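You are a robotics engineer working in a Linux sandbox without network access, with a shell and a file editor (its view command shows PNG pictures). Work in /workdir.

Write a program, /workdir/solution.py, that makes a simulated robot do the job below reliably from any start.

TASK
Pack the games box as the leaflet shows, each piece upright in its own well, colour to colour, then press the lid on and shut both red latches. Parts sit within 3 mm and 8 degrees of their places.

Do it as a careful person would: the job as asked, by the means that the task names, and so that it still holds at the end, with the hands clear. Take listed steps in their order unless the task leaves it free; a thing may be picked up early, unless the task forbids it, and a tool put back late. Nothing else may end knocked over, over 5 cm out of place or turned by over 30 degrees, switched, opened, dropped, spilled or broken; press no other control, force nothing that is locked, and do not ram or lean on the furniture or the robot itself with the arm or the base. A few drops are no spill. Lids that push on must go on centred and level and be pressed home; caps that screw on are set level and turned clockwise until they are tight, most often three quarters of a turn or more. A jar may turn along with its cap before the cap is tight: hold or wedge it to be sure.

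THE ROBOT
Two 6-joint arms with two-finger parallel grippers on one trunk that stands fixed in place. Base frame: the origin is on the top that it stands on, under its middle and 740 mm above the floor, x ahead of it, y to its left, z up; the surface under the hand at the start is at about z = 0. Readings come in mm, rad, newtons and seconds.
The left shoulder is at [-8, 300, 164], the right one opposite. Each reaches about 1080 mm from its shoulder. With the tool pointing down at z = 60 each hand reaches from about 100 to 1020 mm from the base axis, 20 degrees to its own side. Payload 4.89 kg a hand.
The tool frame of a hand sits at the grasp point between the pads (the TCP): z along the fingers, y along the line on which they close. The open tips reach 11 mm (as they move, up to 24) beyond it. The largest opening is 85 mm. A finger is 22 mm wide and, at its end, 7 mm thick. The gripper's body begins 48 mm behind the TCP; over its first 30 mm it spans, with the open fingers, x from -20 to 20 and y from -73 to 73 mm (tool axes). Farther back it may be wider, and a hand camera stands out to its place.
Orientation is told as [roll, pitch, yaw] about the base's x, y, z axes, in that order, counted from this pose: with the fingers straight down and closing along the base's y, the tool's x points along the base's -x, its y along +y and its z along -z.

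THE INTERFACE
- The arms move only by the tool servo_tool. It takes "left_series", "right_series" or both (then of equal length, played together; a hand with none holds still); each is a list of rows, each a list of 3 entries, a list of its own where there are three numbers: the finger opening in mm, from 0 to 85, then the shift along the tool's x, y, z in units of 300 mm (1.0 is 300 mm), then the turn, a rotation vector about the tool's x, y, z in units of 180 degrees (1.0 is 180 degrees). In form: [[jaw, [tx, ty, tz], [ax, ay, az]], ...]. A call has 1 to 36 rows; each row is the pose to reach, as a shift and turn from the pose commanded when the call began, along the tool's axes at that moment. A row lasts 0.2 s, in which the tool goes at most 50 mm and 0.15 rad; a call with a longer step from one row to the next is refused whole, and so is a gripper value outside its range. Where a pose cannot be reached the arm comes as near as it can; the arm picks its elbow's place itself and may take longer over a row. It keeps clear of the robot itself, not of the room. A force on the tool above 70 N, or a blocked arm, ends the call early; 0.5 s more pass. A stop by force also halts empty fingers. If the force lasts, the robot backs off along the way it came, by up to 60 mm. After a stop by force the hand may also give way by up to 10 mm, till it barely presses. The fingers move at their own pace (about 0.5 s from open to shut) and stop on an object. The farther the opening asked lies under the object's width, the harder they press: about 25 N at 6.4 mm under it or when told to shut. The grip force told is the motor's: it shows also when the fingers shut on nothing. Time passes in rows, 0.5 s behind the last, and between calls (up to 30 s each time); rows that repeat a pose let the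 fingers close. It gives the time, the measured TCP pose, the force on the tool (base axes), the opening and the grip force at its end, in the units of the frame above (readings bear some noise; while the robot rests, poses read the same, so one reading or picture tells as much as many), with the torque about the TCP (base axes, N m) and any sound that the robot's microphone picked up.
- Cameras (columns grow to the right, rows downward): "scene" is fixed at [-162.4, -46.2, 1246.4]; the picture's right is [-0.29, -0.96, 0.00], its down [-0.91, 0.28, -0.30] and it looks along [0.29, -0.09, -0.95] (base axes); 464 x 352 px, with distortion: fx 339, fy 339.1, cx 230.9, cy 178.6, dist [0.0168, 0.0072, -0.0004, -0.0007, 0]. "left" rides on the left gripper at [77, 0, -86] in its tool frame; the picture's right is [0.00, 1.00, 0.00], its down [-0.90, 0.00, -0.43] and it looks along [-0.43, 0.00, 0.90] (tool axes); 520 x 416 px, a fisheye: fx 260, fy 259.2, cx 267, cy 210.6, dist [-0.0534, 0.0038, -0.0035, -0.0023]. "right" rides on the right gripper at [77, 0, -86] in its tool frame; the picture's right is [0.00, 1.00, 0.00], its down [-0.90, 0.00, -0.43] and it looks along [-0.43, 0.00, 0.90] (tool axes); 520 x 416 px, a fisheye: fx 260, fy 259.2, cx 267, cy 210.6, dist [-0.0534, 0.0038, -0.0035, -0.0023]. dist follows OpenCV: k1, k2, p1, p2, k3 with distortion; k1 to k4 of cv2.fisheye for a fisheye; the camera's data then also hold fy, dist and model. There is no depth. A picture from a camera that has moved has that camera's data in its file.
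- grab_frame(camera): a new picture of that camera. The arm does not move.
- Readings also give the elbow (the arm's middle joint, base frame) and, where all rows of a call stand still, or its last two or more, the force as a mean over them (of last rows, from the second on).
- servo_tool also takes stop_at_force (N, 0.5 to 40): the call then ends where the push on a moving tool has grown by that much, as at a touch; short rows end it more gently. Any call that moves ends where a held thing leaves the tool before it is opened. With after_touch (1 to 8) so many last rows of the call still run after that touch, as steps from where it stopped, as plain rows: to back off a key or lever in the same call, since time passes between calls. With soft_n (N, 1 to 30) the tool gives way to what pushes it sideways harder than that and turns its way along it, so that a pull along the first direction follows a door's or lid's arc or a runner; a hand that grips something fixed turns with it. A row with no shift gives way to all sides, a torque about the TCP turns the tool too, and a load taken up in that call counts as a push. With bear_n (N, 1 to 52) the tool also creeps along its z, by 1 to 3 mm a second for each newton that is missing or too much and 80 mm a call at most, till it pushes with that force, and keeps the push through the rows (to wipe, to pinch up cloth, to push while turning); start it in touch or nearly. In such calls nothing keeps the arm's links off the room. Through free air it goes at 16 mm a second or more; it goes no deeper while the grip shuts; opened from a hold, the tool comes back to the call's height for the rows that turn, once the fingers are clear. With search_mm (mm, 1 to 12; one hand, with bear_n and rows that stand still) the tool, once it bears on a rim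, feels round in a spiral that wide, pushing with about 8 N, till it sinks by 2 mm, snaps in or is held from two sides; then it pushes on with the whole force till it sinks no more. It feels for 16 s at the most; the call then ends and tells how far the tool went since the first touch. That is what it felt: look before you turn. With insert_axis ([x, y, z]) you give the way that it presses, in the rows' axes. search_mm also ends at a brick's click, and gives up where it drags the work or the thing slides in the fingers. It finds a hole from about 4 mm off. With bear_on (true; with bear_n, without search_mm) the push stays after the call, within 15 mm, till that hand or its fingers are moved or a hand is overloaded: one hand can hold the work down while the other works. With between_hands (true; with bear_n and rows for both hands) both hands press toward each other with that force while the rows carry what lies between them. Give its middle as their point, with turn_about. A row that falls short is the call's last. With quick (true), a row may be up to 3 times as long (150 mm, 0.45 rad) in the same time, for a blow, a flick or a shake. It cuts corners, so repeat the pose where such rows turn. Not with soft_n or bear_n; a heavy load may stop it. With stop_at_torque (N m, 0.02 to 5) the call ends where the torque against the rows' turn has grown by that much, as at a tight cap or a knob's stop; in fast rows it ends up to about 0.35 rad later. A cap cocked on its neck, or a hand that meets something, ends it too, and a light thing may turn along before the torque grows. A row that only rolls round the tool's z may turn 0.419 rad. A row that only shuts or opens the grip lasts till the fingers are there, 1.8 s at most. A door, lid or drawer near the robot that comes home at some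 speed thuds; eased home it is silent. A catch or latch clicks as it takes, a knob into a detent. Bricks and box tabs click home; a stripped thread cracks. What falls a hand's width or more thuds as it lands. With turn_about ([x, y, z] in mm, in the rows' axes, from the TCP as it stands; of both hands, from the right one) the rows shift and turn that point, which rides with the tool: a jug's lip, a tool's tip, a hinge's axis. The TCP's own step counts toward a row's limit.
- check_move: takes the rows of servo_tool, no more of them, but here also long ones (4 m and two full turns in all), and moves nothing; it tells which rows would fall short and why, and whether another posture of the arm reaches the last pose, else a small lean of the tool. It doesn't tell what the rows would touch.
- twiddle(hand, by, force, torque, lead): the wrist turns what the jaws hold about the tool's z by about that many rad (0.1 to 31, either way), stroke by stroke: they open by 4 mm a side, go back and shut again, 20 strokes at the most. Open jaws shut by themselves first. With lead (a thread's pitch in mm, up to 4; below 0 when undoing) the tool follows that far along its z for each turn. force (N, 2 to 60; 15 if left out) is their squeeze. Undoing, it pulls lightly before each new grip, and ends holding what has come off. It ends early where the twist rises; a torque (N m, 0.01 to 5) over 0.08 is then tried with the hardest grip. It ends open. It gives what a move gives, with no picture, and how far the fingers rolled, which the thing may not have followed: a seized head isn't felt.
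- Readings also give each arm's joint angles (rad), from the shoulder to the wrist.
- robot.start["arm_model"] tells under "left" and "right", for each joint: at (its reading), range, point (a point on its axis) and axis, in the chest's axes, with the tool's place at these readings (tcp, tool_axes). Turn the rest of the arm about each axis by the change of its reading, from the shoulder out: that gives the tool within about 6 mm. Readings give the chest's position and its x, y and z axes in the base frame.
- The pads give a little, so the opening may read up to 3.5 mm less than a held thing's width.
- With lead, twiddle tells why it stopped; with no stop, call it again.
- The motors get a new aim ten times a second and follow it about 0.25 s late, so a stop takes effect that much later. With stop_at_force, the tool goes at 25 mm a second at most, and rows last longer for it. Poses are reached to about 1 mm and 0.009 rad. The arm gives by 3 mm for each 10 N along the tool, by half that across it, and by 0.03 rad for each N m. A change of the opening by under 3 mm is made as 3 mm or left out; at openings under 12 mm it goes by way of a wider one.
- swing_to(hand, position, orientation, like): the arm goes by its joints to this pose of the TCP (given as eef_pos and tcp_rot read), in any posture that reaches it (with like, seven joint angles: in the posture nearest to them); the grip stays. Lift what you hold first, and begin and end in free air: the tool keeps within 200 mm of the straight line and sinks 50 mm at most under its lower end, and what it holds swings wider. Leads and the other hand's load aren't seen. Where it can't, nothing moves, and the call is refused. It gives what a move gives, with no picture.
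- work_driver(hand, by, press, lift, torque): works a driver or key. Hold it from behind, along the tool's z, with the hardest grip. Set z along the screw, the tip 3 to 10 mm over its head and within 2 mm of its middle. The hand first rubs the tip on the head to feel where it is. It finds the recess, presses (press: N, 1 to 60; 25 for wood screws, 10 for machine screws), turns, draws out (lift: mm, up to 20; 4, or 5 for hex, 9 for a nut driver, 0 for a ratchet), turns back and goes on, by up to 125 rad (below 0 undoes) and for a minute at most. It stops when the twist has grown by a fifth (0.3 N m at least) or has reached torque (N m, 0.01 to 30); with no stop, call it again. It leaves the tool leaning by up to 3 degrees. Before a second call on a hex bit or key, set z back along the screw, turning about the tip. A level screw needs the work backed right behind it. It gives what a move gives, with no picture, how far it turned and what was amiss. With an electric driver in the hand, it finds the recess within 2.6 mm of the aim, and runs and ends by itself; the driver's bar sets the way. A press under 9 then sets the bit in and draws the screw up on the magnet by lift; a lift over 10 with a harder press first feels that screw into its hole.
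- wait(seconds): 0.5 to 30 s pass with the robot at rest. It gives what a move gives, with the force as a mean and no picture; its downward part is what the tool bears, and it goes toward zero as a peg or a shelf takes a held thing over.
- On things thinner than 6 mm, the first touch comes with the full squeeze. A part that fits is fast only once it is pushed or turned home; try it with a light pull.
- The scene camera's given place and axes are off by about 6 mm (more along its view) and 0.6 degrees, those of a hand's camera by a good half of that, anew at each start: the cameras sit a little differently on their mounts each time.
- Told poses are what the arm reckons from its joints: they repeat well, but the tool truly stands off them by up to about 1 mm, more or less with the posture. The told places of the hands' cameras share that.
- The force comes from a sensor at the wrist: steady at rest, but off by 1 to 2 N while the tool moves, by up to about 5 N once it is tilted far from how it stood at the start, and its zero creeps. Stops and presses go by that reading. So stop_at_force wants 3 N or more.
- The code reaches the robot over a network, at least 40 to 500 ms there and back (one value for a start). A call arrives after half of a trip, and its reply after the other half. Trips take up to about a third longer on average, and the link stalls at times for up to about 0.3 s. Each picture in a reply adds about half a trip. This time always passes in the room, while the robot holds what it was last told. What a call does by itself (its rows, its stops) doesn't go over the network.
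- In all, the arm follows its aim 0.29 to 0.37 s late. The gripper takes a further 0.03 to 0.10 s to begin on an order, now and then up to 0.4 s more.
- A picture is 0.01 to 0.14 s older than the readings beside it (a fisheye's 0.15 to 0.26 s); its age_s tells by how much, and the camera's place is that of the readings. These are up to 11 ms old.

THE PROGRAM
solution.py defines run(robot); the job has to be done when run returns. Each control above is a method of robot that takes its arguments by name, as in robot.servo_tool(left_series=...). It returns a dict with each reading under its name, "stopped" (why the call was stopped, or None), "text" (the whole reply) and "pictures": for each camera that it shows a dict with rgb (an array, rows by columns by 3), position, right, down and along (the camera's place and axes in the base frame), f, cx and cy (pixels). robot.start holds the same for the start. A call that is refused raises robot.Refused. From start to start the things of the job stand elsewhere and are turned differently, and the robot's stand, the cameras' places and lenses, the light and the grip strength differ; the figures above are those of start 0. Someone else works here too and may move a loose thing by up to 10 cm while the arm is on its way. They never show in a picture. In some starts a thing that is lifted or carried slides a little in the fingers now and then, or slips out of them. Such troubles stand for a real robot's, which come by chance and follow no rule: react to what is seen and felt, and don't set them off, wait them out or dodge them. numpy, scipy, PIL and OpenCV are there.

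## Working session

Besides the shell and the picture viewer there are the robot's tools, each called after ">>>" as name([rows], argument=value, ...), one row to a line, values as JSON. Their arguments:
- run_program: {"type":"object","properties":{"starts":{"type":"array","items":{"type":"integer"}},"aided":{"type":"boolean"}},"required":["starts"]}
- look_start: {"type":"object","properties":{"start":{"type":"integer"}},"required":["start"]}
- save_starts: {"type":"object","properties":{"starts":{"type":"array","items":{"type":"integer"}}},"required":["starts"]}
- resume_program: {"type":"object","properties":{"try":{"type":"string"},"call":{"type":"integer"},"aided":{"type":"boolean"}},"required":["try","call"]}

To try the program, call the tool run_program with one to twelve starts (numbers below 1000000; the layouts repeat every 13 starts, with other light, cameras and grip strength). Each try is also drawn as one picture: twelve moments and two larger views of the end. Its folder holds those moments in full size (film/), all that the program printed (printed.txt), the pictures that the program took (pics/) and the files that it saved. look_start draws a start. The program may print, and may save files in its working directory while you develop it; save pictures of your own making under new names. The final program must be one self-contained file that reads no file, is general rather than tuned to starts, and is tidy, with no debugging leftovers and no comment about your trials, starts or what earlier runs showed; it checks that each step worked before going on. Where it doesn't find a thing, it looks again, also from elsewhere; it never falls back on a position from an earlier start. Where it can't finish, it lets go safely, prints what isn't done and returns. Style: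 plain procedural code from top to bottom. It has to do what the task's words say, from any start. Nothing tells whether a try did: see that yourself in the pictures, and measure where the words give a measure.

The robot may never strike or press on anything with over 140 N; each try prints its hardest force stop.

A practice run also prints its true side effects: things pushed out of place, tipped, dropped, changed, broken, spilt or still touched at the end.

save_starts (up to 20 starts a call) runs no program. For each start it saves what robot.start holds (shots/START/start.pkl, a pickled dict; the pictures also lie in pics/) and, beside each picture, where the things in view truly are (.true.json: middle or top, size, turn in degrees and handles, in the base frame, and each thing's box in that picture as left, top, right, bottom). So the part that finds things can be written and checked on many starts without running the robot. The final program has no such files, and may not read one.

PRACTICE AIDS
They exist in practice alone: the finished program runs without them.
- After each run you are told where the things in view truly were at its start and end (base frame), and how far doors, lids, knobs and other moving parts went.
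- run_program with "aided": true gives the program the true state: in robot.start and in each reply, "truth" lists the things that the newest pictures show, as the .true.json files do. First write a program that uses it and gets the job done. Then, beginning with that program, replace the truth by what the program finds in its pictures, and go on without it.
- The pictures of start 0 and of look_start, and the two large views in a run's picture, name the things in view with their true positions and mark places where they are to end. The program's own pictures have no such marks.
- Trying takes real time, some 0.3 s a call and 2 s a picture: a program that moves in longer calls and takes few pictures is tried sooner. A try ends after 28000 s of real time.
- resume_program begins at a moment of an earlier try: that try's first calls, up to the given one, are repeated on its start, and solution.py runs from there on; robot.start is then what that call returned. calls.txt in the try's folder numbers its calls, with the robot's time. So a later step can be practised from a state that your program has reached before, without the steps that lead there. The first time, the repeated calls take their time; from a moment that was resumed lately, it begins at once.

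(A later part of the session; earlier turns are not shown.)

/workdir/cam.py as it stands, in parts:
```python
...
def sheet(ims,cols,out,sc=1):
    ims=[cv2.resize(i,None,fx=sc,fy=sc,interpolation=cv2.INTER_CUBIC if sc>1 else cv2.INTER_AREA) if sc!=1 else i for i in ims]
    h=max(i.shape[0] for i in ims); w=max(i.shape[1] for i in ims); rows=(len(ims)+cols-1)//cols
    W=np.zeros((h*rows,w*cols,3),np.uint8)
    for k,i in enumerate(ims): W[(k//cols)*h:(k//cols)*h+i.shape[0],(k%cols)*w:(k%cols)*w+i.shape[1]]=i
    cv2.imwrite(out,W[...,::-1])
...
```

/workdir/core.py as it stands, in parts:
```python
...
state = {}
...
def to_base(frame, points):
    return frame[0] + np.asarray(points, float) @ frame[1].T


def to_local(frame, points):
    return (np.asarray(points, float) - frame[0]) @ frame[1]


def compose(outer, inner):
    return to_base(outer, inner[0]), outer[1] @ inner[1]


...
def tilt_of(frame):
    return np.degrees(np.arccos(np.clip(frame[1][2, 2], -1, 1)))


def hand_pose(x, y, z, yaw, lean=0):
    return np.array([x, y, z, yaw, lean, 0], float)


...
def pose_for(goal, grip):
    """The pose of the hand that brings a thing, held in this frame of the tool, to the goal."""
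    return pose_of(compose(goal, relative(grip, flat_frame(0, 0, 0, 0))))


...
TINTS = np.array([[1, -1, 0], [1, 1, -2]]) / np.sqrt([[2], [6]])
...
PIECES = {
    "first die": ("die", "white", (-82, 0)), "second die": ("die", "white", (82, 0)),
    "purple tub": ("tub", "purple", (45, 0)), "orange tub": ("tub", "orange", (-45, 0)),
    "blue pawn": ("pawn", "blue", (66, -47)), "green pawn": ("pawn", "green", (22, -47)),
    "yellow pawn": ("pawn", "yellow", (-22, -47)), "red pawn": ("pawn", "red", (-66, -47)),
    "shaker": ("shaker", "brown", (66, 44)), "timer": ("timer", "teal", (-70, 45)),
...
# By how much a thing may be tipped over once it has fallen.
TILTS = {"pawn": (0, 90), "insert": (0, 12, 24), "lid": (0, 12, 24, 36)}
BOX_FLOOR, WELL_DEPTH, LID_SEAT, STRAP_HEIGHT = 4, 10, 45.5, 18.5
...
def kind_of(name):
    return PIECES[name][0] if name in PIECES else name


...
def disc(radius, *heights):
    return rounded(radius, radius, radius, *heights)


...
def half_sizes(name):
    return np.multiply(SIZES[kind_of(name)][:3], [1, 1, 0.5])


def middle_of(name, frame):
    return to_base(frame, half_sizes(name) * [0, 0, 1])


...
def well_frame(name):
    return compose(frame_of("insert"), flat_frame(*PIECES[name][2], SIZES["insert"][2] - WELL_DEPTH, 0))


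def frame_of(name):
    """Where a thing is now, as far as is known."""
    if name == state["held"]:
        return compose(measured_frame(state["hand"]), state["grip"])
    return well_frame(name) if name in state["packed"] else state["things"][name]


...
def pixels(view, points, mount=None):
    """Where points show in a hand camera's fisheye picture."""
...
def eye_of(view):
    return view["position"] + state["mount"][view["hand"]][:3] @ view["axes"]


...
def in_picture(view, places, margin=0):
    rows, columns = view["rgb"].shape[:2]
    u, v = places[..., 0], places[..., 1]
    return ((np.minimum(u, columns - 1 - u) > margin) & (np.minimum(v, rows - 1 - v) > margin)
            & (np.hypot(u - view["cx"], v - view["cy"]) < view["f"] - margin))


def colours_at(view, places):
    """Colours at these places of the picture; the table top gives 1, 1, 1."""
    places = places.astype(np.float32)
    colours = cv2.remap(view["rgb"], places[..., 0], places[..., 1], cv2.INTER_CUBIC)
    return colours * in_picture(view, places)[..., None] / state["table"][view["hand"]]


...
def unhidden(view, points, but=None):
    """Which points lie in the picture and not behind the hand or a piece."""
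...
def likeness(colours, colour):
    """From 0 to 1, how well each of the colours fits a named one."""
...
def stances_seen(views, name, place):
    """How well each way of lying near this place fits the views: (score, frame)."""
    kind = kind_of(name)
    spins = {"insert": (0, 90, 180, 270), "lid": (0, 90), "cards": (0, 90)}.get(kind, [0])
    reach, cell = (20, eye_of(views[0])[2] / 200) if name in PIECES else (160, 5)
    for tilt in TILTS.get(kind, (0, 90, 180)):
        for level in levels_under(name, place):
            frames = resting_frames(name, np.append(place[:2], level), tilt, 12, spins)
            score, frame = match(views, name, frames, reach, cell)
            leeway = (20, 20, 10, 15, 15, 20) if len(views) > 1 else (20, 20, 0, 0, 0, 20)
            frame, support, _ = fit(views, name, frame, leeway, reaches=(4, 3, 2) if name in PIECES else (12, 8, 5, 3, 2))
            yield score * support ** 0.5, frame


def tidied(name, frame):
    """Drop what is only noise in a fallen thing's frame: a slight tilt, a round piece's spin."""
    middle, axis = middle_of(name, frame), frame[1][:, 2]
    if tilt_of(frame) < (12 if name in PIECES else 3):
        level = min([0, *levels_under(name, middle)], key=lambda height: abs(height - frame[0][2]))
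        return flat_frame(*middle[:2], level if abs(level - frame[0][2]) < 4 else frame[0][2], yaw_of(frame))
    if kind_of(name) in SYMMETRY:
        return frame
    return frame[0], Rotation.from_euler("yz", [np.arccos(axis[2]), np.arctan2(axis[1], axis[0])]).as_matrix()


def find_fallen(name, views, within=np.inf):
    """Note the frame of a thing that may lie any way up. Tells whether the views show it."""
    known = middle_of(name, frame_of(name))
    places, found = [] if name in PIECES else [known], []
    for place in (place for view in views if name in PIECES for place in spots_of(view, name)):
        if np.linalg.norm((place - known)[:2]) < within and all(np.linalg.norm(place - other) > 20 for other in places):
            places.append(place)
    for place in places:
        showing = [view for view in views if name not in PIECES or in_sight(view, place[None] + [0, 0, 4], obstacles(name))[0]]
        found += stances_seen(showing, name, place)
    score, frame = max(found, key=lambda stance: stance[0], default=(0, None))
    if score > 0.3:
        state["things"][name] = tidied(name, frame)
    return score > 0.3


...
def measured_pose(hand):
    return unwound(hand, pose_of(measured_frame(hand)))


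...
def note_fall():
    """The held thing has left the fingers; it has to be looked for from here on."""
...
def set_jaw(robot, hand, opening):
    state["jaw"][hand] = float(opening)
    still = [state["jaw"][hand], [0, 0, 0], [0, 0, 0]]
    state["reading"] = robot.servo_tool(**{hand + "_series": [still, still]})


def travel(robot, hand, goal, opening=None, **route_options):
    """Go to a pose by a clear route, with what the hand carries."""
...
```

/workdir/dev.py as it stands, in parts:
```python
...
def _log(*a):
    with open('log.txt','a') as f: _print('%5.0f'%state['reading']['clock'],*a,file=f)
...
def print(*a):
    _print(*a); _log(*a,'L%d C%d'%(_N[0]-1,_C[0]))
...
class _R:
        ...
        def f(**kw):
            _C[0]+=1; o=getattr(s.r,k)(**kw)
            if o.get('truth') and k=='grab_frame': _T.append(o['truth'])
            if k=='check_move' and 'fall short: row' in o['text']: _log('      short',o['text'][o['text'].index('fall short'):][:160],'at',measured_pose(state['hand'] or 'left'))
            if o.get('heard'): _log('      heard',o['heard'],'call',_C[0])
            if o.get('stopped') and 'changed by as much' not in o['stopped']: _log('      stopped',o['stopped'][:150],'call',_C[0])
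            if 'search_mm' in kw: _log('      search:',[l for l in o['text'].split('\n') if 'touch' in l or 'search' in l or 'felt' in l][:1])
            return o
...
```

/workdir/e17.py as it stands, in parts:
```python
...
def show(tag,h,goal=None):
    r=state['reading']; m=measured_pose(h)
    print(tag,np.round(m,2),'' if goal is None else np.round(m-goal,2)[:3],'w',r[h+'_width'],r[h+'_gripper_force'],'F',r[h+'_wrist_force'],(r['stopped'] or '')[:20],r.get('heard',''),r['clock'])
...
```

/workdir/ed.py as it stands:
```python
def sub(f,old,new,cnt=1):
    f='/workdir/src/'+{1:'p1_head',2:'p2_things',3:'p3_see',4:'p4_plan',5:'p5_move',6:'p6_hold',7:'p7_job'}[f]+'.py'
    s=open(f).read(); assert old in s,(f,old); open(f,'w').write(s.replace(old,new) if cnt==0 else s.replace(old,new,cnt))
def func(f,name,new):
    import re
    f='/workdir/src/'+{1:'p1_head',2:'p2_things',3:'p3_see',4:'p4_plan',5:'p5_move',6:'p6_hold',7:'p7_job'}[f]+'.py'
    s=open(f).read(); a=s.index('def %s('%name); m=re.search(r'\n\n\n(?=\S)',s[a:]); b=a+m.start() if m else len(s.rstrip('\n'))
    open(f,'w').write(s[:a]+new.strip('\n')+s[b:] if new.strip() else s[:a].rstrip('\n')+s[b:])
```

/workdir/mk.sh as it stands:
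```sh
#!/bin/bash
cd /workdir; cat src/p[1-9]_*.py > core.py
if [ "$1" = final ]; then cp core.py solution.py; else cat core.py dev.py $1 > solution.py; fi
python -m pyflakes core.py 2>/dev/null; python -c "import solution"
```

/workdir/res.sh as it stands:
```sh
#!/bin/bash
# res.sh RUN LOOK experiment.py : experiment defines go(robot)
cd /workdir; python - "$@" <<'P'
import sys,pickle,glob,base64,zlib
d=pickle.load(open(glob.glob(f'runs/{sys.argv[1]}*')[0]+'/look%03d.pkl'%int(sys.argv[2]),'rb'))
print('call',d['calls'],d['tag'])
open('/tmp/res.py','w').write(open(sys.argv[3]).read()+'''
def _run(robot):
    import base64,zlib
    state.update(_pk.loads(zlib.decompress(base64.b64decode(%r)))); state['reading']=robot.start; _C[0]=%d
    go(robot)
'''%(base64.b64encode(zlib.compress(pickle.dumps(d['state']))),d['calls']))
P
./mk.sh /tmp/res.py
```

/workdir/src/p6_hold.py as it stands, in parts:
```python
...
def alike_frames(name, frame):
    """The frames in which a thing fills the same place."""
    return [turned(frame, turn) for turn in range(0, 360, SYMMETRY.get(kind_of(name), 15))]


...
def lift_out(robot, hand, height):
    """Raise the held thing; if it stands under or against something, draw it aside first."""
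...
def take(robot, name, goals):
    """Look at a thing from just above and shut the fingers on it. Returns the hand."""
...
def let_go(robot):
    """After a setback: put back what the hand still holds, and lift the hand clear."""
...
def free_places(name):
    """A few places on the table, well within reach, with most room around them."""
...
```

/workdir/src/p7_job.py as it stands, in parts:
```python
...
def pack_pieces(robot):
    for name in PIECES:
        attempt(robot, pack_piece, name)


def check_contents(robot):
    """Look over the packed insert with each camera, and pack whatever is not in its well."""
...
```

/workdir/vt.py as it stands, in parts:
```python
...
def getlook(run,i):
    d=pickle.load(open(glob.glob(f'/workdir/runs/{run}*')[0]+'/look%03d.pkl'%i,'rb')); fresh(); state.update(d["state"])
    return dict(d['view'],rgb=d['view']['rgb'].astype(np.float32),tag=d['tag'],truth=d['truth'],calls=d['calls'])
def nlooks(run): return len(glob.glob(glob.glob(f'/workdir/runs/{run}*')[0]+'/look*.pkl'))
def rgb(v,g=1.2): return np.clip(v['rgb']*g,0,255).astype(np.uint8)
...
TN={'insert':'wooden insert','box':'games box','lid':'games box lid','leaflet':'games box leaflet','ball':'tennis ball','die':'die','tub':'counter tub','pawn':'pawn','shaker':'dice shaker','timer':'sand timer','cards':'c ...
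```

>>> resume_program(try="035_start27", call=528, aided=true)

```text
start 27: the program ran to its end; ended at 963 s after 86 calls; force stops 0; side effects: none; picture: runs/036_start27/film.png
truly, at the start (base frame, mm): games box middle [225.0, 89.0, 29.0], turned 9.0 degrees; wooden insert middle [533.0, -212.0, 19.0], turned -177.0 degrees; pawn middle [140.0, -202.0, 20.0], turned -179.0 degrees; pawn middle [451.0, -35.0, 20.0], turned 92.0 degrees; pawn middle [72.0, -239.0, 20.0], turned -100.0 degrees; pawn middle [339.0, -105.0, 20.0], turned 18.0 degrees; die middle [89.0, -295.0, 11.0], turned -67.0 degrees; counter tub middle [429.0, 24.0, 17.0], turned -95.0 degrees; die middle [234.0, -136.0, 11.0], turned -82.0 degrees; counter tub middle [159.0, -134.0, 17.0], turned 87.0 degrees; sand timer middle [389.0, 279.0, 21.0], turned -170.0 degrees; card pack middle [157.0, -259.0, 21.0], turned -57.0 degrees; dice shaker middle [295.0, -203.0, 20.0], turned 99.0 degrees; games box lid middle [312.0, 436.0, 10.0], turned -177.0 degrees; games box leaflet middle [586.0, 175.0, 133.0], turned -90.0 degrees; tennis ball middle [284.0, -339.0, 38.0], turned 124.0 degrees
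truly, at the end (base frame, mm): games box lid middle [226.0, 108.0, 55.0], turned -171.0 degrees; games box right latch middle [358.0, 129.0, 54.0], turned to -0.0 degrees (shut 0.0, open 120.0); games box left latch middle [93.0, 87.0, 54.0], turned to -0.0 degrees (shut 0.0, open 120.0); games box leaflet middle [586.0, 175.0, 133.0], turned -90.0 degrees
truly, parts that move: games box right latch turns from 0 (shut) to 120 (open) degrees: 118.1 at the start, -0 to 119 on the way, -0 at the end; games box left latch turns from 0 (shut) to 120 (open) degrees: 118.1 at the start, -0 to 118.8 on the way, -0 at the end
[240.4  90.7  80.3   9.2  -0.2  -0. ] -0.7259422843985561 [240.2  90.7  79.5   8.9  -0.3  -0. ]
ok
cpu 3 looks 8 calls 614
```

```bash
cd /workdir && cat runs/036_start27/log.txt | cut -c1-150 | head -12; cat > e26.py <<'E'
def drop(robot,name,place,height,lean,yaw=None):
    hand = take(robot, name, alike_frames(name, well_frame(name)))
    lift_out(robot, hand, 20)
    p=measured_pose(hand)
    travel(robot,hand,hand_pose(*place,height,p[3] if yaw is None else yaw,lean))
    set_jaw(robot,hand,75)
    try: note_fall()
    except Setback: pass
    let_go(robot)
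def truly(name):
    c=middle_of(name,frame_of(name))
    T=[t for TT in _T[-3:] for t in TT if t['name']=={'die':'die','tub':'counter tub','pawn':'pawn','shaker':'dice shaker','timer':'sand timer','cards':'card pack'}[kind_of(name)]]
    t=min(T,key=lambda t:np.linalg.norm(np.array(t['centre'])-c))
    _log('      TRUE',t['centre'],'tilt',t['tilt'],'yaw',t['yaw'],'err',c-t['centre'])
_ex=examine
def examine(robot,name):
    _ex(robot,name); truly(name)
E
cat e26.py > e27.py; cat >> e27.py <<'E'
def go(robot):
    for k,name in enumerate(['cards','timer','shaker','purple tub','orange tub','first die','second die','red pawn']):
        try:
            drop(robot,name,free_places(name)[0][:2],85,[45,55,-35][k%3])
            examine(robot,name)
        except Setback as e: print(name,e); let_go(robot)
E
./res.sh 035_start26 13 e27.py
```

```text
  838       heard snap call 535
  844 lower -0.7 at [240.4  90.7  80.3   9.2  -0.2  -0. ] miss [-0.2 -0. ] L0
  844 [240.4  90.7  80.3   9.2  -0.2  -0. ] -0.7259422843985561 [240.2  90.7  79.5   8.9  -0.3  -0. ] L0 C535
  855 press_lid C542
  860 latch_state 1 open L1 C546
  860 latch_state -1 open L1 C546
  878 take lid left [224.7  87.8  79.4   9.2   0.2   0.2] w26.8 dx0.1 L2 C559
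  883 drag_box [ 0. 20.  0.]
  889 latch_state 1 open L3 C567
  889 latch_state -1 open L3 C567
  909 latch_state 1 open L4 C580
  909 latch_state -1 raised L4 C580
call 81 look_over<observe
```

>>> resume_program(try="035_start26", call=81, aided=true)

```text
start 26: the program ran to its end; ended at 686 s after 291 calls; force stops 0; side effects: none; picture: runs/037_start26/film.png
truly, at the start (base frame, mm): games box middle [200.0, 97.0, 29.0], turned 108.0 degrees; wooden insert middle [491.0, -269.0, 19.0], turned -37.0 degrees; pawn middle [209.0, -344.0, 20.0], turned -93.0 degrees; pawn middle [236.0, -115.0, 20.0], turned -90.0 degrees; pawn middle [246.0, -205.0, 20.0], turned 142.0 degrees; pawn middle [411.0, 100.0, 20.0], turned -169.0 degrees; die middle [40.0, -155.0, 11.0], turned 27.0 degrees; counter tub middle [179.0, -178.0, 17.0], turned -19.0 degrees; die middle [225.0, -390.0, 11.0], turned -116.0 degrees; counter tub middle [164.0, -329.0, 17.0], turned -20.0 degrees; sand timer middle [363.0, -37.0, 21.0], turned 81.0 degrees; card pack middle [427.0, -19.0, 21.0], turned 151.0 degrees; dice shaker middle [225.0, -286.0, 20.0], turned -5.0 degrees; games box lid middle [313.0, 409.0, 10.0], turned -172.0 degrees; games box left latch middle [248.0, -48.0, 32.0], turned to 118.1 degrees (shut 0.0, open 120.0); games box leaflet middle [582.0, 119.0, 133.0], turned -90.0 degrees
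truly, at the end (base frame, mm): games box middle [200.0, 97.0, 29.0], turned 108.0 degrees; wooden insert middle [200.0, 95.0, 23.0], turned 108.0 degrees; pawn middle [271.0, -282.0, 9.0], turned -21.0 degrees; pawn middle [236.0, -115.0, 20.0], turned -90.0 degrees; pawn middle [246.0, -205.0, 20.0], turned 142.0 degrees; pawn middle [411.0, 100.0, 20.0], turned -169.0 degrees; die middle [87.0, -99.0, 11.0], turned 117.0 degrees; counter tub middle [376.0, 219.0, 13.0], turned -75.0 degrees; die middle [365.0, -335.0, 11.0], turned -119.0 degrees; counter tub middle [163.0, -329.0, 17.0], turned -20.0 degrees; sand timer middle [502.0, -300.0, 12.0], turned 58.0 degrees; card pack middle [383.0, -180.0, 21.0], turned 151.0 degrees; dice shaker middle [387.0, -229.0, 17.0], turned -22.0 degrees; games box lid middle [313.0, 409.0, 10.0], turned -172.0 degrees; tennis ball middle [313.0, -466.0, 38.0], turned 77.0 degrees; ball dish middle [313.0, -466.0, 15.0], turned -103.0 degrees
truly, parts that move: games box left latch turns from 0 (shut) to 120 (open) degrees: 118.1 at the start, 118.1 to 118.2 on the way, 118.2 at the end; games box right latch turns from 0 (shut) to 120 (open) degrees: 118.1 at the start, 118.1 to 118.2 on the way, 118.2 at the end
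purple tub no clear route
first die the first die slipped out of the fingers
cpu 124 looks 43 calls 372
```

```bash
cd /workdir && cat runs/037_start26/log.txt | cut -c1-170
```

```text
  165 take cards right [427.8 -18.7  42.4 -29.2  -0.1   0.1] w16.1 dx-0.1 L0 C90
  178 search cards (383.8,-180.4,42.0,-29.3) L1
  204 examine cards [ 384.  -180.5   21. ] tilt 0 L5 C116
  204       TRUE [383.0, -180.0, 21.0] tilt 0 yaw 151.0 err [ 1.  -0.5  0. ]
  247 take timer right [364.5 -36.9  42.  149.6  -0.3   0.3] w23.7 dx0.4 L6 C126
  261 search timer (482.3,-288.6,12.0,-26.6) L7
  292 examine timer [ 502.  -299.2   12.5] tilt 93 L11 C154
  292       TRUE [502.0, -300.0, 12.0] tilt 90 yaw 58.0 err [0.  0.8 0.5]
  331 take shaker right [ 226.5 -282.9   44.    75.1   12.     0. ] w33.1 dx-6.4 L13 C171
  344 search shaker (379.5,-248.2,17.0,71.6) L14
  376 examine shaker [ 387.7 -228.3   17.2] tilt 90 L18 C199
  376       TRUE [387.0, -229.0, 17.0] tilt 90 yaw -22.0 err [0.7 0.7 0.2]
  424 mount_from [-0.5  0.5  1.7] [-0.08, -0.05, -0.22] q0.96
  447 take purple tub left [ 168.  -327.3   42.2 -164.7  -11.9   -0.3] w26.9 dx5.5 L23 C231
  448 purple tub no clear route L23 C232
  455 lower -0.3 at [ 168.1 -327.4   42.2 -165.   -12.     0. ] miss [-0.3 -0.1] L23
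  474 take orange tub left [ 179.7 -177.4   40.4 -164.8   -0.1    0. ] w26.9 dx0.1 L24 C249
  490 search orange tub (348.0,213.2,13.5,14.0) L25
  515 examine orange tub [365.1 217.   14.8] tilt 94 L29 C275
  515       TRUE [376.0, 219.0, 13.0] tilt 89 yaw -75.0 err [-10.9  -2.    1.8]
  554 take first die right [  41.2 -154.6   36.8  206.5    0.     0. ] w22.1 dx-0.1 L30 C292
  555       stopped stopped in row 17 (right hand): the held thing left the tool; the commanded pose is now the measured one call 295
  559 first die the first die slipped out of the fingers L30 C295
  576 take second die right [ 243.6 -399.7   39.1  -26.3   22.     0.1] w22.1 dx4.5 L31 C306
  589 search second die (365.3,-336.1,22.0,-118.5) L32
  615 examine second die [ 365.3 -335.3   11. ] tilt 0 L36 C332
  615       TRUE [365.0, -335.0, 11.0] tilt 0 yaw -119.0 err [ 0.3 -0.3  0. ]
  633 take red pawn right [ 211.2 -341.2   42.1   59.7   21.8   -0.1] w14.0 dx-12.9 L37 C341
  646 search red pawn (259.7,-300.9,10.0,71.6) L38
  686 examine red pawn [ 271.7 -281.9    9.4] tilt 96 L42 C372
  686       TRUE [271.0, -282.0, 9.0] tilt 96 yaw -21.0 err [0.7 0.1 0.4]
  686 cpu 124 looks 43 calls 372 L42 C372
```

```bash
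cd /workdir && cat > t31.py <<'E'
from vt import *
ims=[]
for a in sys.argv[1:]:
    run,i,name=a.split(':')
    for k in range(int(i)-3,int(i)+1):
        try: getlook(run,int(i)+1); fr=frame_of(name)
        except Exception: getlook(run,int(i)); fr=frame_of(name)
        v=getlook(run,k); u=pixels(v,middle_of(name,fr)); r=42
        im=cv2.getRectSubPix(rgb(v,1.3),(2*r,2*r),tuple(map(float,u))); ims.append(cv2.resize(im,(252,252),interpolation=cv2.INTER_CUBIC))
sheet(ims,4 if len(ims)<=16 else 8,'v/a.png')
E
python t31.py 037:5:cards 037:11:timer 037:18:shaker '037:29:orange tub' '037:36:second die' '037:42:red pawn' '035_start37:22:second die' '035_start31:27:first die'
```

```text
(no output)
```

View /workdir/v/a.png

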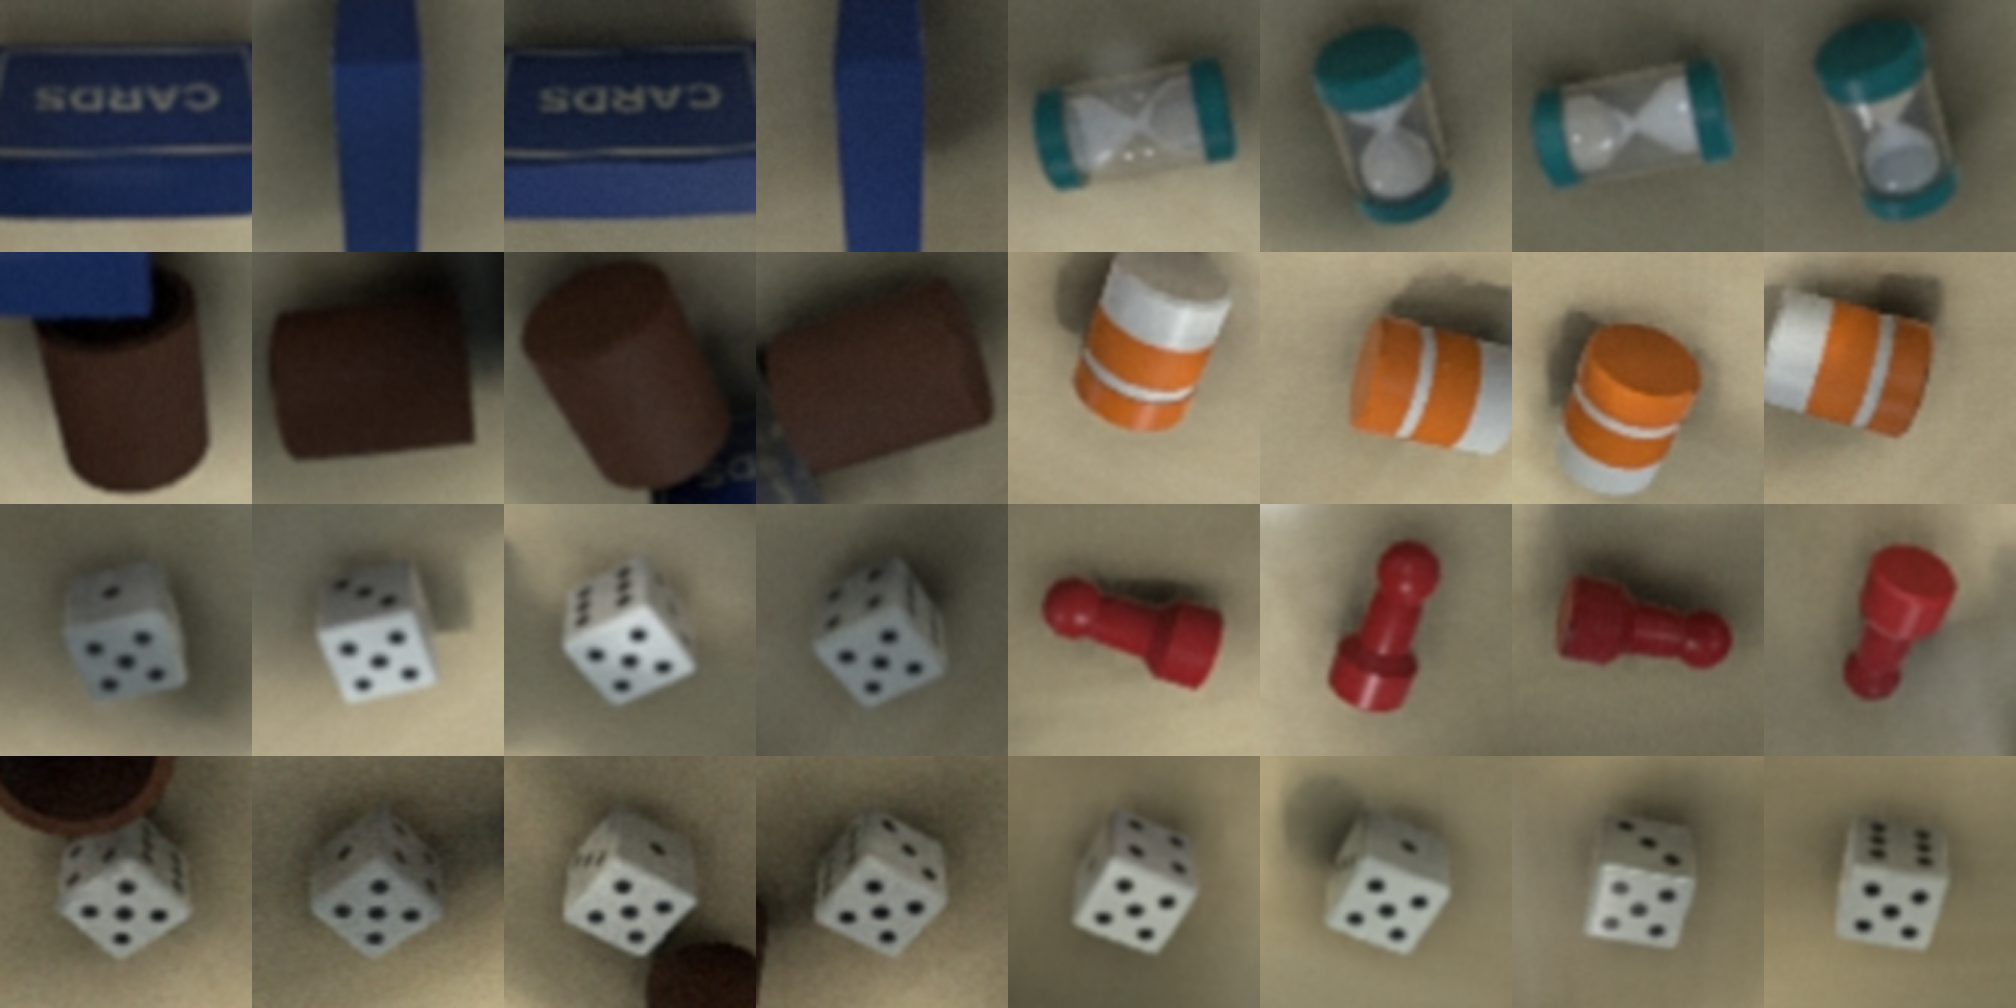

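```bash
cd /workdir && cat > t32.py <<'E'
from vt import *
ims=[]
def face(v,fr,fn,w,h):
    a,b=np.meshgrid(np.linspace(-w,w,int(w*12)),np.linspace(h,-h,int(h*12)))
    return np.clip(colours_at(v,pixels(v,to_base(fr,fn(a,b))))*200,0,255).astype(np.uint8)
getlook('037',6); fr=frame_of('cards')
for k in (2,4):
    v=getlook('037',k); s=np.sign(to_local(fr,eye_of(v))[1]); print(s)
    ims.append(face(v,fr,lambda a,b:np.stack([-s*a,0*a+s*8,b+21],-1),33,23))
getlook('037',37); fr=frame_of('second die')
for k in (33,35):
    v=getlook('037',k); ims.append(face(v,fr,lambda a,b:np.stack([a,b,0*a+22],-1),33,23))
getlook('037',12); fr=frame_of('timer'); print(fr)
for k in (8,10):
    v=getlook('037',k); ims.append(face(v,fr,lambda a,b:np.stack([0*a,b,a+21],-1),33,23))
    for z in (11,14,28,31):
        c=colours_at(v,pixels(v,to_base(fr,disc(3,z)))[None])[0].mean(0); print(k,z,c@TINTS.T/c.mean(),c.mean())
sheet(ims,2,'v/a.png')
E
python t32.py
```

```text
-1.0
1.0
(array([ 484.16, -288.23,   13.52]), array([[-0.04,  0.52,  0.85],
       [ 0.02,  0.85, -0.52],
       [-1.  ,  0.  , -0.05]]))
8 11 [-0.06 -0.2 ] 0.9246502
8 14 [-0.06 -0.2 ] 0.9462072
8 28 [-0.04 -0.15] 0.76454836
8 31 [-0.05 -0.15] 0.77405185
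10 11 [-0.06 -0.21] 1.1393207
10 14 [-0.06 -0.21] 1.0715816
10 28 [-0.04 -0.16] 0.9595208
10 31 [-0.04 -0.14] 0.9485224
```

View /workdir/v/a.png

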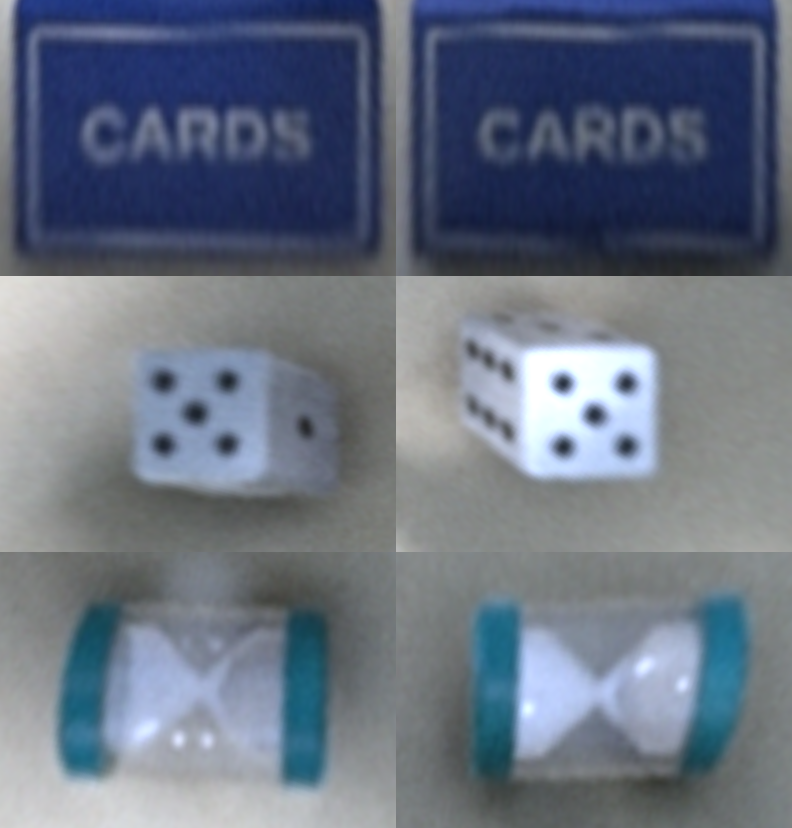

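```bash
cd /workdir && cat > t33.py <<'E'
from vt import *
import os
ims=[]
for run in [os.path.basename(d) for p in ('029','035') for d in sorted(glob.glob('runs/%s*'%p))]:
    best=[]
    for i in range(10,nlooks(run)):
        v=getlook(run,i)
        if 'timer' in state['packed'] or state['held']=='timer' or not v['truth'] or v['hand'] not in state['calibrated']: continue
        T=[t for t in v['truth'] if t['name']=='sand timer']
        if not T: continue
        c=np.array(T[0]['centre']); d=eye_of(v)-c; ang=np.degrees(np.arccos(d[2]/np.linalg.norm(d)))
        if ang>42 and np.linalg.norm(d)<260 and unhidden(v,c[None]+0.,'timer')[0] and in_picture(v,pixels(v,c),25): best.append((np.linalg.norm(d),i,c,ang))
    if best:
        _,i,c,ang=min(best,key=lambda b:b[0]); v=getlook(run,i); d=eye_of(v)-c; side=np.array([-d[1],d[0],0]); side/=np.linalg.norm(side)
        a,b=np.meshgrid(np.linspace(-20,20,200),np.linspace(32,-32,320))
        im=colours_at(v,pixels(v,c+a[...,None]*side+b[...,None]*[0,0,1])); ims.append(np.clip(im*170/np.median(im),0,255).astype(np.uint8))
        o=[]
        for z in (-8,5):
            k=colours_at(v,pixels(v,disc(2,z)+c)[None])[0].mean(0); o.append(k@TINTS.T/k.mean())
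        print(run,i,round(ang),*o)
sheet(ims[:16],8,'v/a.png')
E
python t33.py
```

```text
029_start28 29 49 [-0.01 -0.07] [-0.17 -0.2 ]
029_start30 44 43 [-0.05 -0.19] [-0.46 -0.37]
029_start32 16 50 [-0.03 -0.12] [-0.21 -0.25]
029_start33 23 48 [ 0.   -0.05] [-0.34 -0.3 ]
029_start34 16 44 [-0.01 -0.07] [-0.62 -0.54]
029_start35 24 45 [-0.01 -0.03] [-0.38 -0.34]
029_start36 35 47 [-0.02 -0.09] [-0.2  -0.25]
029_start38 22 48 [-0.02 -0.07] [-0.43 -0.36]
035_start32 12 44 [-0.01 -0.09] [-0.49 -0.43]
035_start33 15 47 [-0.03 -0.09] [-0.35 -0.3 ]
035_start34 43 42 [-0.04 -0.12] [-0.6  -0.54]
035_start36 35 47 [-0.02 -0.09] [-0.23 -0.28]
035_start37 47 43 [-0.02 -0.08] [-0.59 -0.51]
```

View /workdir/v/a.png

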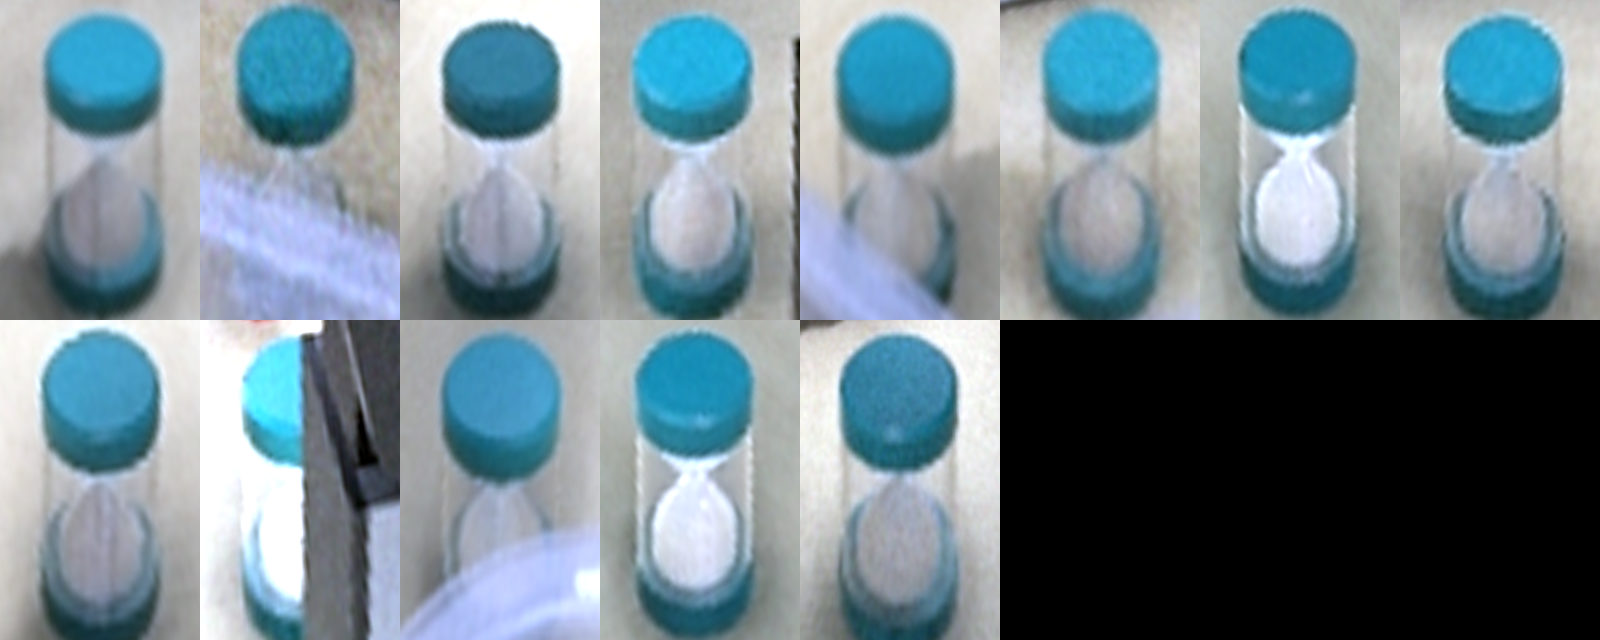

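```bash
cd /workdir && python - <<'E'
from ed import *
sub(2,'TILTS = {"pawn": (0, 90), "insert"','TILTS = {"die": [0], "tub": (0, 90, 180), "insert"')
sub(3,'TILTS.get(kind, (0, 90, 180))','TILTS.get(kind, (0, 90))')
sub(3,'def tidied(name, frame):','''def lettering():
    """The word on the card pack, drawn at two pixels to the mm."""
    canvas = cv2.putText(np.zeros((200, 600), np.uint8), "CARDS", (20, 150), cv2.FONT_HERSHEY_SIMPLEX, 5, 255, 22)
    left, top, width, height = cv2.boundingRect(canvas)
    word = cv2.resize(canvas[top:top + height, left:left + width], (77, 19), interpolation=cv2.INTER_AREA)
    return cv2.GaussianBlur(word.astype(np.float32), (0, 0), 1)


def top_evidence(view, name, frame):
    """How much a view speaks for the top of a piece being where the frame has it."""
    kind, sight = kind_of(name), to_local(frame, eye_of(view)) - half_sizes(name) * [0, 0, 1]
    sight /= np.linalg.norm(sight)

    def colours(x, y, z):
        return colours_at(view, pixels(view, to_base(frame, np.stack(np.broadcast_arrays(x, y, z), -1))))

    near, row = np.linspace(-2, 2, 5), np.linspace(-2, 2, 5)[:, None]
    if kind == "tub":
        return likeness(colours(*(13 * sight[:2] / np.hypot(*sight[:2])), 6 + row), "white").mean()
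    if kind == "shaker":
        return sight[2] * np.clip(1.5 - 10 * colours(3 * near, 3 * row, 40 * (sight[2] > 0)).mean(), -1, 1)
    if kind == "timer" and abs(sight[2]) < 0.4:
        sand, glass = (colours(near, row, z).mean((0, 1)) for z in (13, 29))
        return 10 * (sand / sand.mean() - glass / glass.mean()) @ TINTS[1]
    if kind == "die" and sight[2] > 0.35:
        light = colours(5.3 * np.arange(-1, 2), 5.3 * np.arange(-1, 2)[:, None], 22).mean(2).ravel()
        return (light[1::2].min() - light[::2].max()) / (light.max() + 0.01) - 0.15
    if kind == "cards" and abs(sight[1]) > 0.3:
        face = np.sign(sight[1])
        light = colours(face * np.arange(22, -22, -0.5), face * 8, np.arange(28, 14, -0.5)[:, None]).mean(2)
        return cv2.matchTemplate(light.astype(np.float32), lettering(), cv2.TM_CCOEFF_NORMED).max()
    return 0


def right_way_round(views, name, frame):
    """Of the frames that give a piece the same outline, the one whose top the views show."""
    kind = kind_of(name)
    pivot = np.array([0, 0, 23.2 if kind == "tub" else half_sizes(name)[2]])
    turns = {"pawn": [(0, 0)], "die": [(0, 0), (180, 0), (90, 0), (-90, 0), (0, 90), (0, -90)]}.get(kind, [(0, 0), (180, 0)])
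    frames = [compose(frame, (pivot - axes @ pivot, axes)) for axes in Rotation.from_euler("xy", turns, degrees=True).as_matrix()]
    return max(frames, key=lambda f: np.mean([top_evidence(view, name, f) for view in views]) + 0.01 * f[1][2, 2])


def tidied(name, frame):''')
sub(3,'''        state["things"][name] = tidied(name, frame)
    return score > 0.3''','''        state["things"][name] = tidied(name, right_way_round(views, name, frame) if name in PIECES else frame)
    return score > 0.3''')
E
cat > t34.py <<'E'
from vt import *
for a in sys.argv[1:]:
    run,i,name=a.split(':'); i=int(i)
    V=[getlook(run,k) for k in range(i-3,i+1)]
    t=time.time(); ok=find_fallen(name,V,45); fr=frame_of(name); kind=kind_of(name)
    pivot = np.array([0, 0, 23.2 if kind == "tub" else half_sizes(name)[2]])
    turns = {"pawn": [(0, 0)], "die": [(0, 0), (180, 0), (90, 0), (-90, 0), (0, 90), (0, -90)]}.get(kind, [(0, 0), (180, 0)])
    frames = [compose(fr, (pivot - axes @ pivot, axes)) for axes in Rotation.from_euler("xy", turns, degrees=True).as_matrix()]
    T=min([t for v in V for t in v['truth'] if t['name']==TN[kind]],key=lambda t:np.linalg.norm(middle_of(name,fr)-t['centre']))
    print(a,ok,'err',middle_of(name,fr)-T['centre'],'tilt %.0f/%s'%(tilt_of(fr),T['tilt']),'%.0fs'%(time.time()-t),*[np.array([top_evidence(v,name,f) for v in V]) for f in frames])
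E
python t34.py 037:5:cards 037:11:timer 037:18:shaker '037:29:orange tub' '037:36:second die' '037:42:red pawn' '035_start37:22:second die' '035_start31:27:first die' '035_start34:22:second die' '035_start34:69:orange tub' '035_start31:60:timer' '035_start36:43:shaker' '035_start27:57:blue pawn'
```

```text
037:5:cards True err [ 0.96 -0.47  0.  ] tilt 0/0 29s [0.62 0.   0.65 0.  ] [0.23 0.   0.23 0.  ]
037:11:timer True err [0.03 0.79 0.52] tilt 87/90 6s [0.43 0.   0.6  0.  ] [-0.43  0.   -0.6   0.  ]
037:18:shaker True err [0.67 0.66 0.2 ] tilt 90/90 6s [ 0.61  0.08 -0.15 -0.24] [-0.61 -0.08  0.15  0.24]
037:29:orange tub True err [1.2  0.69 0.83] tilt 86/89 4s [1. 1. 1. 1.] [0. 0. 0. 0.]
037:36:second die True err [ 0.34 -0.31  0.  ] tilt 0/0 2s [0.47 0.5  0.46 0.5 ] [0 0 0 0] [ 0.    0.    0.   -0.23] [ 0.   -0.29  0.    0.  ] [-0.34  0.    0.    0.  ] [ 0.    0.   -0.69  0.  ]
037:42:red pawn True err [0.68 0.12 0.41] tilt 96/96 3s [0 0 0 0]
035_start37:22:second die True err [ 0.33 -0.54 -0.  ] tilt 0/0 1s [0.61 0.56 0.58 0.68] [0 0 0 0] [ 0.    0.   -0.21 -0.2 ] [-0.32 -0.17  0.    0.  ] [-0.56  0.    0.    0.  ] [ 0.   -0.31 -0.25  0.  ]
035_start31:27:first die True err [-0.97  0.23  0.  ] tilt 0/0 1s [0.66 0.63 0.21 0.67] [0 0 0 0] [-0.18  0.    0.    0.  ] [ 0.    0.   -0.26  0.  ] [ 0.  -0.3  0.   0. ] [ 0.    0.    0.   -0.78]
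035_start34:22:second die True err [ 0.21 -0.49  0.  ] tilt 0/0 2s [ 0.11  0.51  0.08 -0.18] [0 0 0 0] [0 0 0 0] [ 0.   -0.21 -0.2   0.  ] [-0.69  0.    0.    0.  ] [ 0.    0.   -0.25 -0.27]
035_start34:69:orange tub True err [ 0.5  -0.65  0.  ] tilt 0/0 7s [0.97 0.   0.4  0.98] [0. 0. 0. 0.]
035_start31:60:timer True err [-1.09  0.02 -0.  ] tilt 0/0 5s [0 0 0 0] [0 0 0 0]
035_start36:43:shaker True err [ 0.89 -0.61  0.  ] tilt 0/0 10s [0.78 0.77 0.78 0.78] [-0.78 -0.77 -0.78 -0.78]
035_start27:57:blue pawn True err [-1.52 -0.76  0.5 ] tilt 0/0 4s [0 0 0 0]
```

```bash
cd /workdir && python - <<'E'
from ed import *
sub(3,'np.clip(1.5 - 10 * colours(3 * near','np.clip(2 - 22 * colours(3 * near')
sub(3,'return (light[1::2].min() - light[::2].max()) / (light.max() + 0.01) - 0.15','return max((light[1::2].min() - light[::2].max()) / (light.max() + 0.01) - 0.15, -0.1)')
E
cat e26.py > e28.py; cat >> e28.py <<'E'
_sd=set_down
def set_down(robot,hand,goal):
    _log('   set_down',state['held'],'tilt %.0f'%tilt_of(goal),pose_for(goal,state['grip'])); _sd(robot,hand,goal)
def go(robot):
    pack_pieces(robot); check_contents(robot); print('done')
E
./res.sh 037 42 e28.py
```

```text
call 372 examine<g
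```

>>> resume_program(try="037_start26", call=291, aided=true)

```text
start 26: the program ran to its end; ended at 1083 s after 337 calls; force stops 0; side effects: gb tub orange is still touched; picture: runs/038_start26/film.png
truly, at the start (base frame, mm): games box middle [200.0, 97.0, 29.0], turned 108.0 degrees; wooden insert middle [491.0, -269.0, 19.0], turned -37.0 degrees; pawn middle [209.0, -344.0, 20.0], turned -93.0 degrees; pawn middle [236.0, -115.0, 20.0], turned -90.0 degrees; pawn middle [246.0, -205.0, 20.0], turned 142.0 degrees; pawn middle [411.0, 100.0, 20.0], turned -169.0 degrees; die middle [40.0, -155.0, 11.0], turned 27.0 degrees; counter tub middle [179.0, -178.0, 17.0], turned -19.0 degrees; die middle [225.0, -390.0, 11.0], turned -116.0 degrees; counter tub middle [164.0, -329.0, 17.0], turned -20.0 degrees; sand timer middle [363.0, -37.0, 21.0], turned 81.0 degrees; card pack middle [427.0, -19.0, 21.0], turned 151.0 degrees; dice shaker middle [225.0, -286.0, 20.0], turned -5.0 degrees; games box lid middle [313.0, 409.0, 10.0], turned -172.0 degrees; games box left latch middle [248.0, -48.0, 32.0], turned to 118.1 degrees (shut 0.0, open 120.0); games box leaflet middle [582.0, 119.0, 133.0], turned -90.0 degrees
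truly, at the end (base frame, mm): games box middle [200.0, 97.0, 29.0], turned 108.0 degrees; wooden insert middle [200.0, 95.0, 23.0], turned 108.0 degrees; pawn middle [209.0, -344.0, 20.0], turned -93.0 degrees; pawn middle [236.0, -115.0, 20.0], turned -90.0 degrees; pawn middle [246.0, -205.0, 20.0], turned 142.0 degrees; pawn middle [411.0, 100.0, 20.0], turned -169.0 degrees; die middle [40.0, -155.0, 11.0], turned 27.0 degrees; counter tub middle [214.0, 52.0, 81.0], turned -139.0 degrees; die middle [225.0, -390.0, 11.0], turned -116.0 degrees; counter tub middle [163.0, -329.0, 17.0], turned -20.0 degrees; sand timer middle [502.0, -300.0, 12.0], turned 58.0 degrees; card pack middle [383.0, -180.0, 21.0], turned 151.0 degrees; dice shaker middle [387.0, -229.0, 17.0], turned -22.0 degrees; games box lid middle [313.0, 411.0, 9.0], turned -172.0 degrees; games box left latch middle [248.0, -48.0, 32.0], turned to 118.2 degrees (shut 0.0, open 120.0); games box right latch middle [152.0, 241.0, 32.0], turned to 118.2 degrees (shut 0.0, open 120.0)
truly, parts that move: games box left latch turns from 0 (shut) to 120 (open) degrees: 118.1 at the start, 118.1 to 118.2 on the way, 118.2 at the end; games box right latch turns from 0 (shut) to 120 (open) degrees: 118.2 at the start, 118.2 to 118.2 on the way, 118.2 at the end
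Setback: the left arm cannot go that way
Setback: the left arm cannot go that way
Setback: the left arm cannot go that way
Setback: the left arm cannot go that way
Setback: the left arm cannot go that way
Setback: the left arm cannot go that way
Setback: the left arm cannot go that way
Setback: the left arm cannot go that way
Setback: the left arm cannot go that way
Setback: no clear route
Setback: no clear route
Setback: no clear route
Setback: no clear route
Setback: no clear view of the second die
Setback: no clear view of the second die
Setback: it is not clear how the second die lies
Setback: row 1 steps farther than a row can; nothing moved
Setback: the left arm cannot go that way
Setback: the left arm cannot go that way
Setback: the left arm cannot go that way
Setback: no clear view of the second die
Setback: no clear view of the second die
Setback: the left arm cannot go that way
Setback: the left arm cannot go that way
Setback: the left arm cannot go that way
Setback: the left arm cannot go that way
Setback: the left arm cannot go that way
Setback: the left arm cannot go that way
Setback: the left arm cannot go that way
Setback: the left arm cannot go that way
Setback: the left arm cannot go that way
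Setback: the left arm cannot go that way
Setback: the left arm cannot go that way
Setback: the left arm cannot go that way
Setback: no clear route
Setback: the left arm cannot go that way
Setback: the left arm cannot go that way
Setback: no clear route
Setback: no clear route
Traceback (most recent call last):
  File "solution.py", line 1735, in run
    try: _run(_R(robot))
         ~~~~^^^^^^^^^^^
  File "solution.py", line 1764, in _run
    go(robot)
    ~~^^^^^^^
  File "solution.py", line 1759, in go
    pack_pieces(robot); check_contents(robot); print('done')
    ~~~~~~~~~~~^^^^^^^
  File "solution.py", line 1491, in pack_pieces
    attempt(robot, pack_piece, name)
    ~~~~~~~^^^^^^^^^^^^^^^^^^^^^^^^^
  File "solution.py", line 1660, in attempt
    step(robot, *details)
    ~~~~^^^^^^^^^^^^^^^^^
  File "solution.py", line 1476, in pack_piece
    state["things"]["box"] = compose(frame_of("insert"), state["box_under_insert"])
                                                         ~~~~~^^^^^^^^^^^^^^^^^^^^
KeyError: 'box_under_insert'

cpu 73 looks 45 calls 709
```

```bash
cd /workdir && sed -i 's/^    pack_pieces(robot); check/    state["box_under_insert"]=relative(frame_of("insert"),frame_of("box"))\n    pack_pieces(robot); check/' e28.py && ./res.sh 037 42 e28.py; grep -B3 "steps farther" runs/038*/log.txt | cut -c1-200
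```

```text
call 372 examine<g
  660 search second die (322.4,81.1,11.0,47.0) L7
  690 Setback: it is not clear how the second die lies L11 C463
  709 search second die (40.1,-157.0,0.0,27.5) L13
  718 Setback: row 1 steps farther than a row can; nothing moved L13 C478
```

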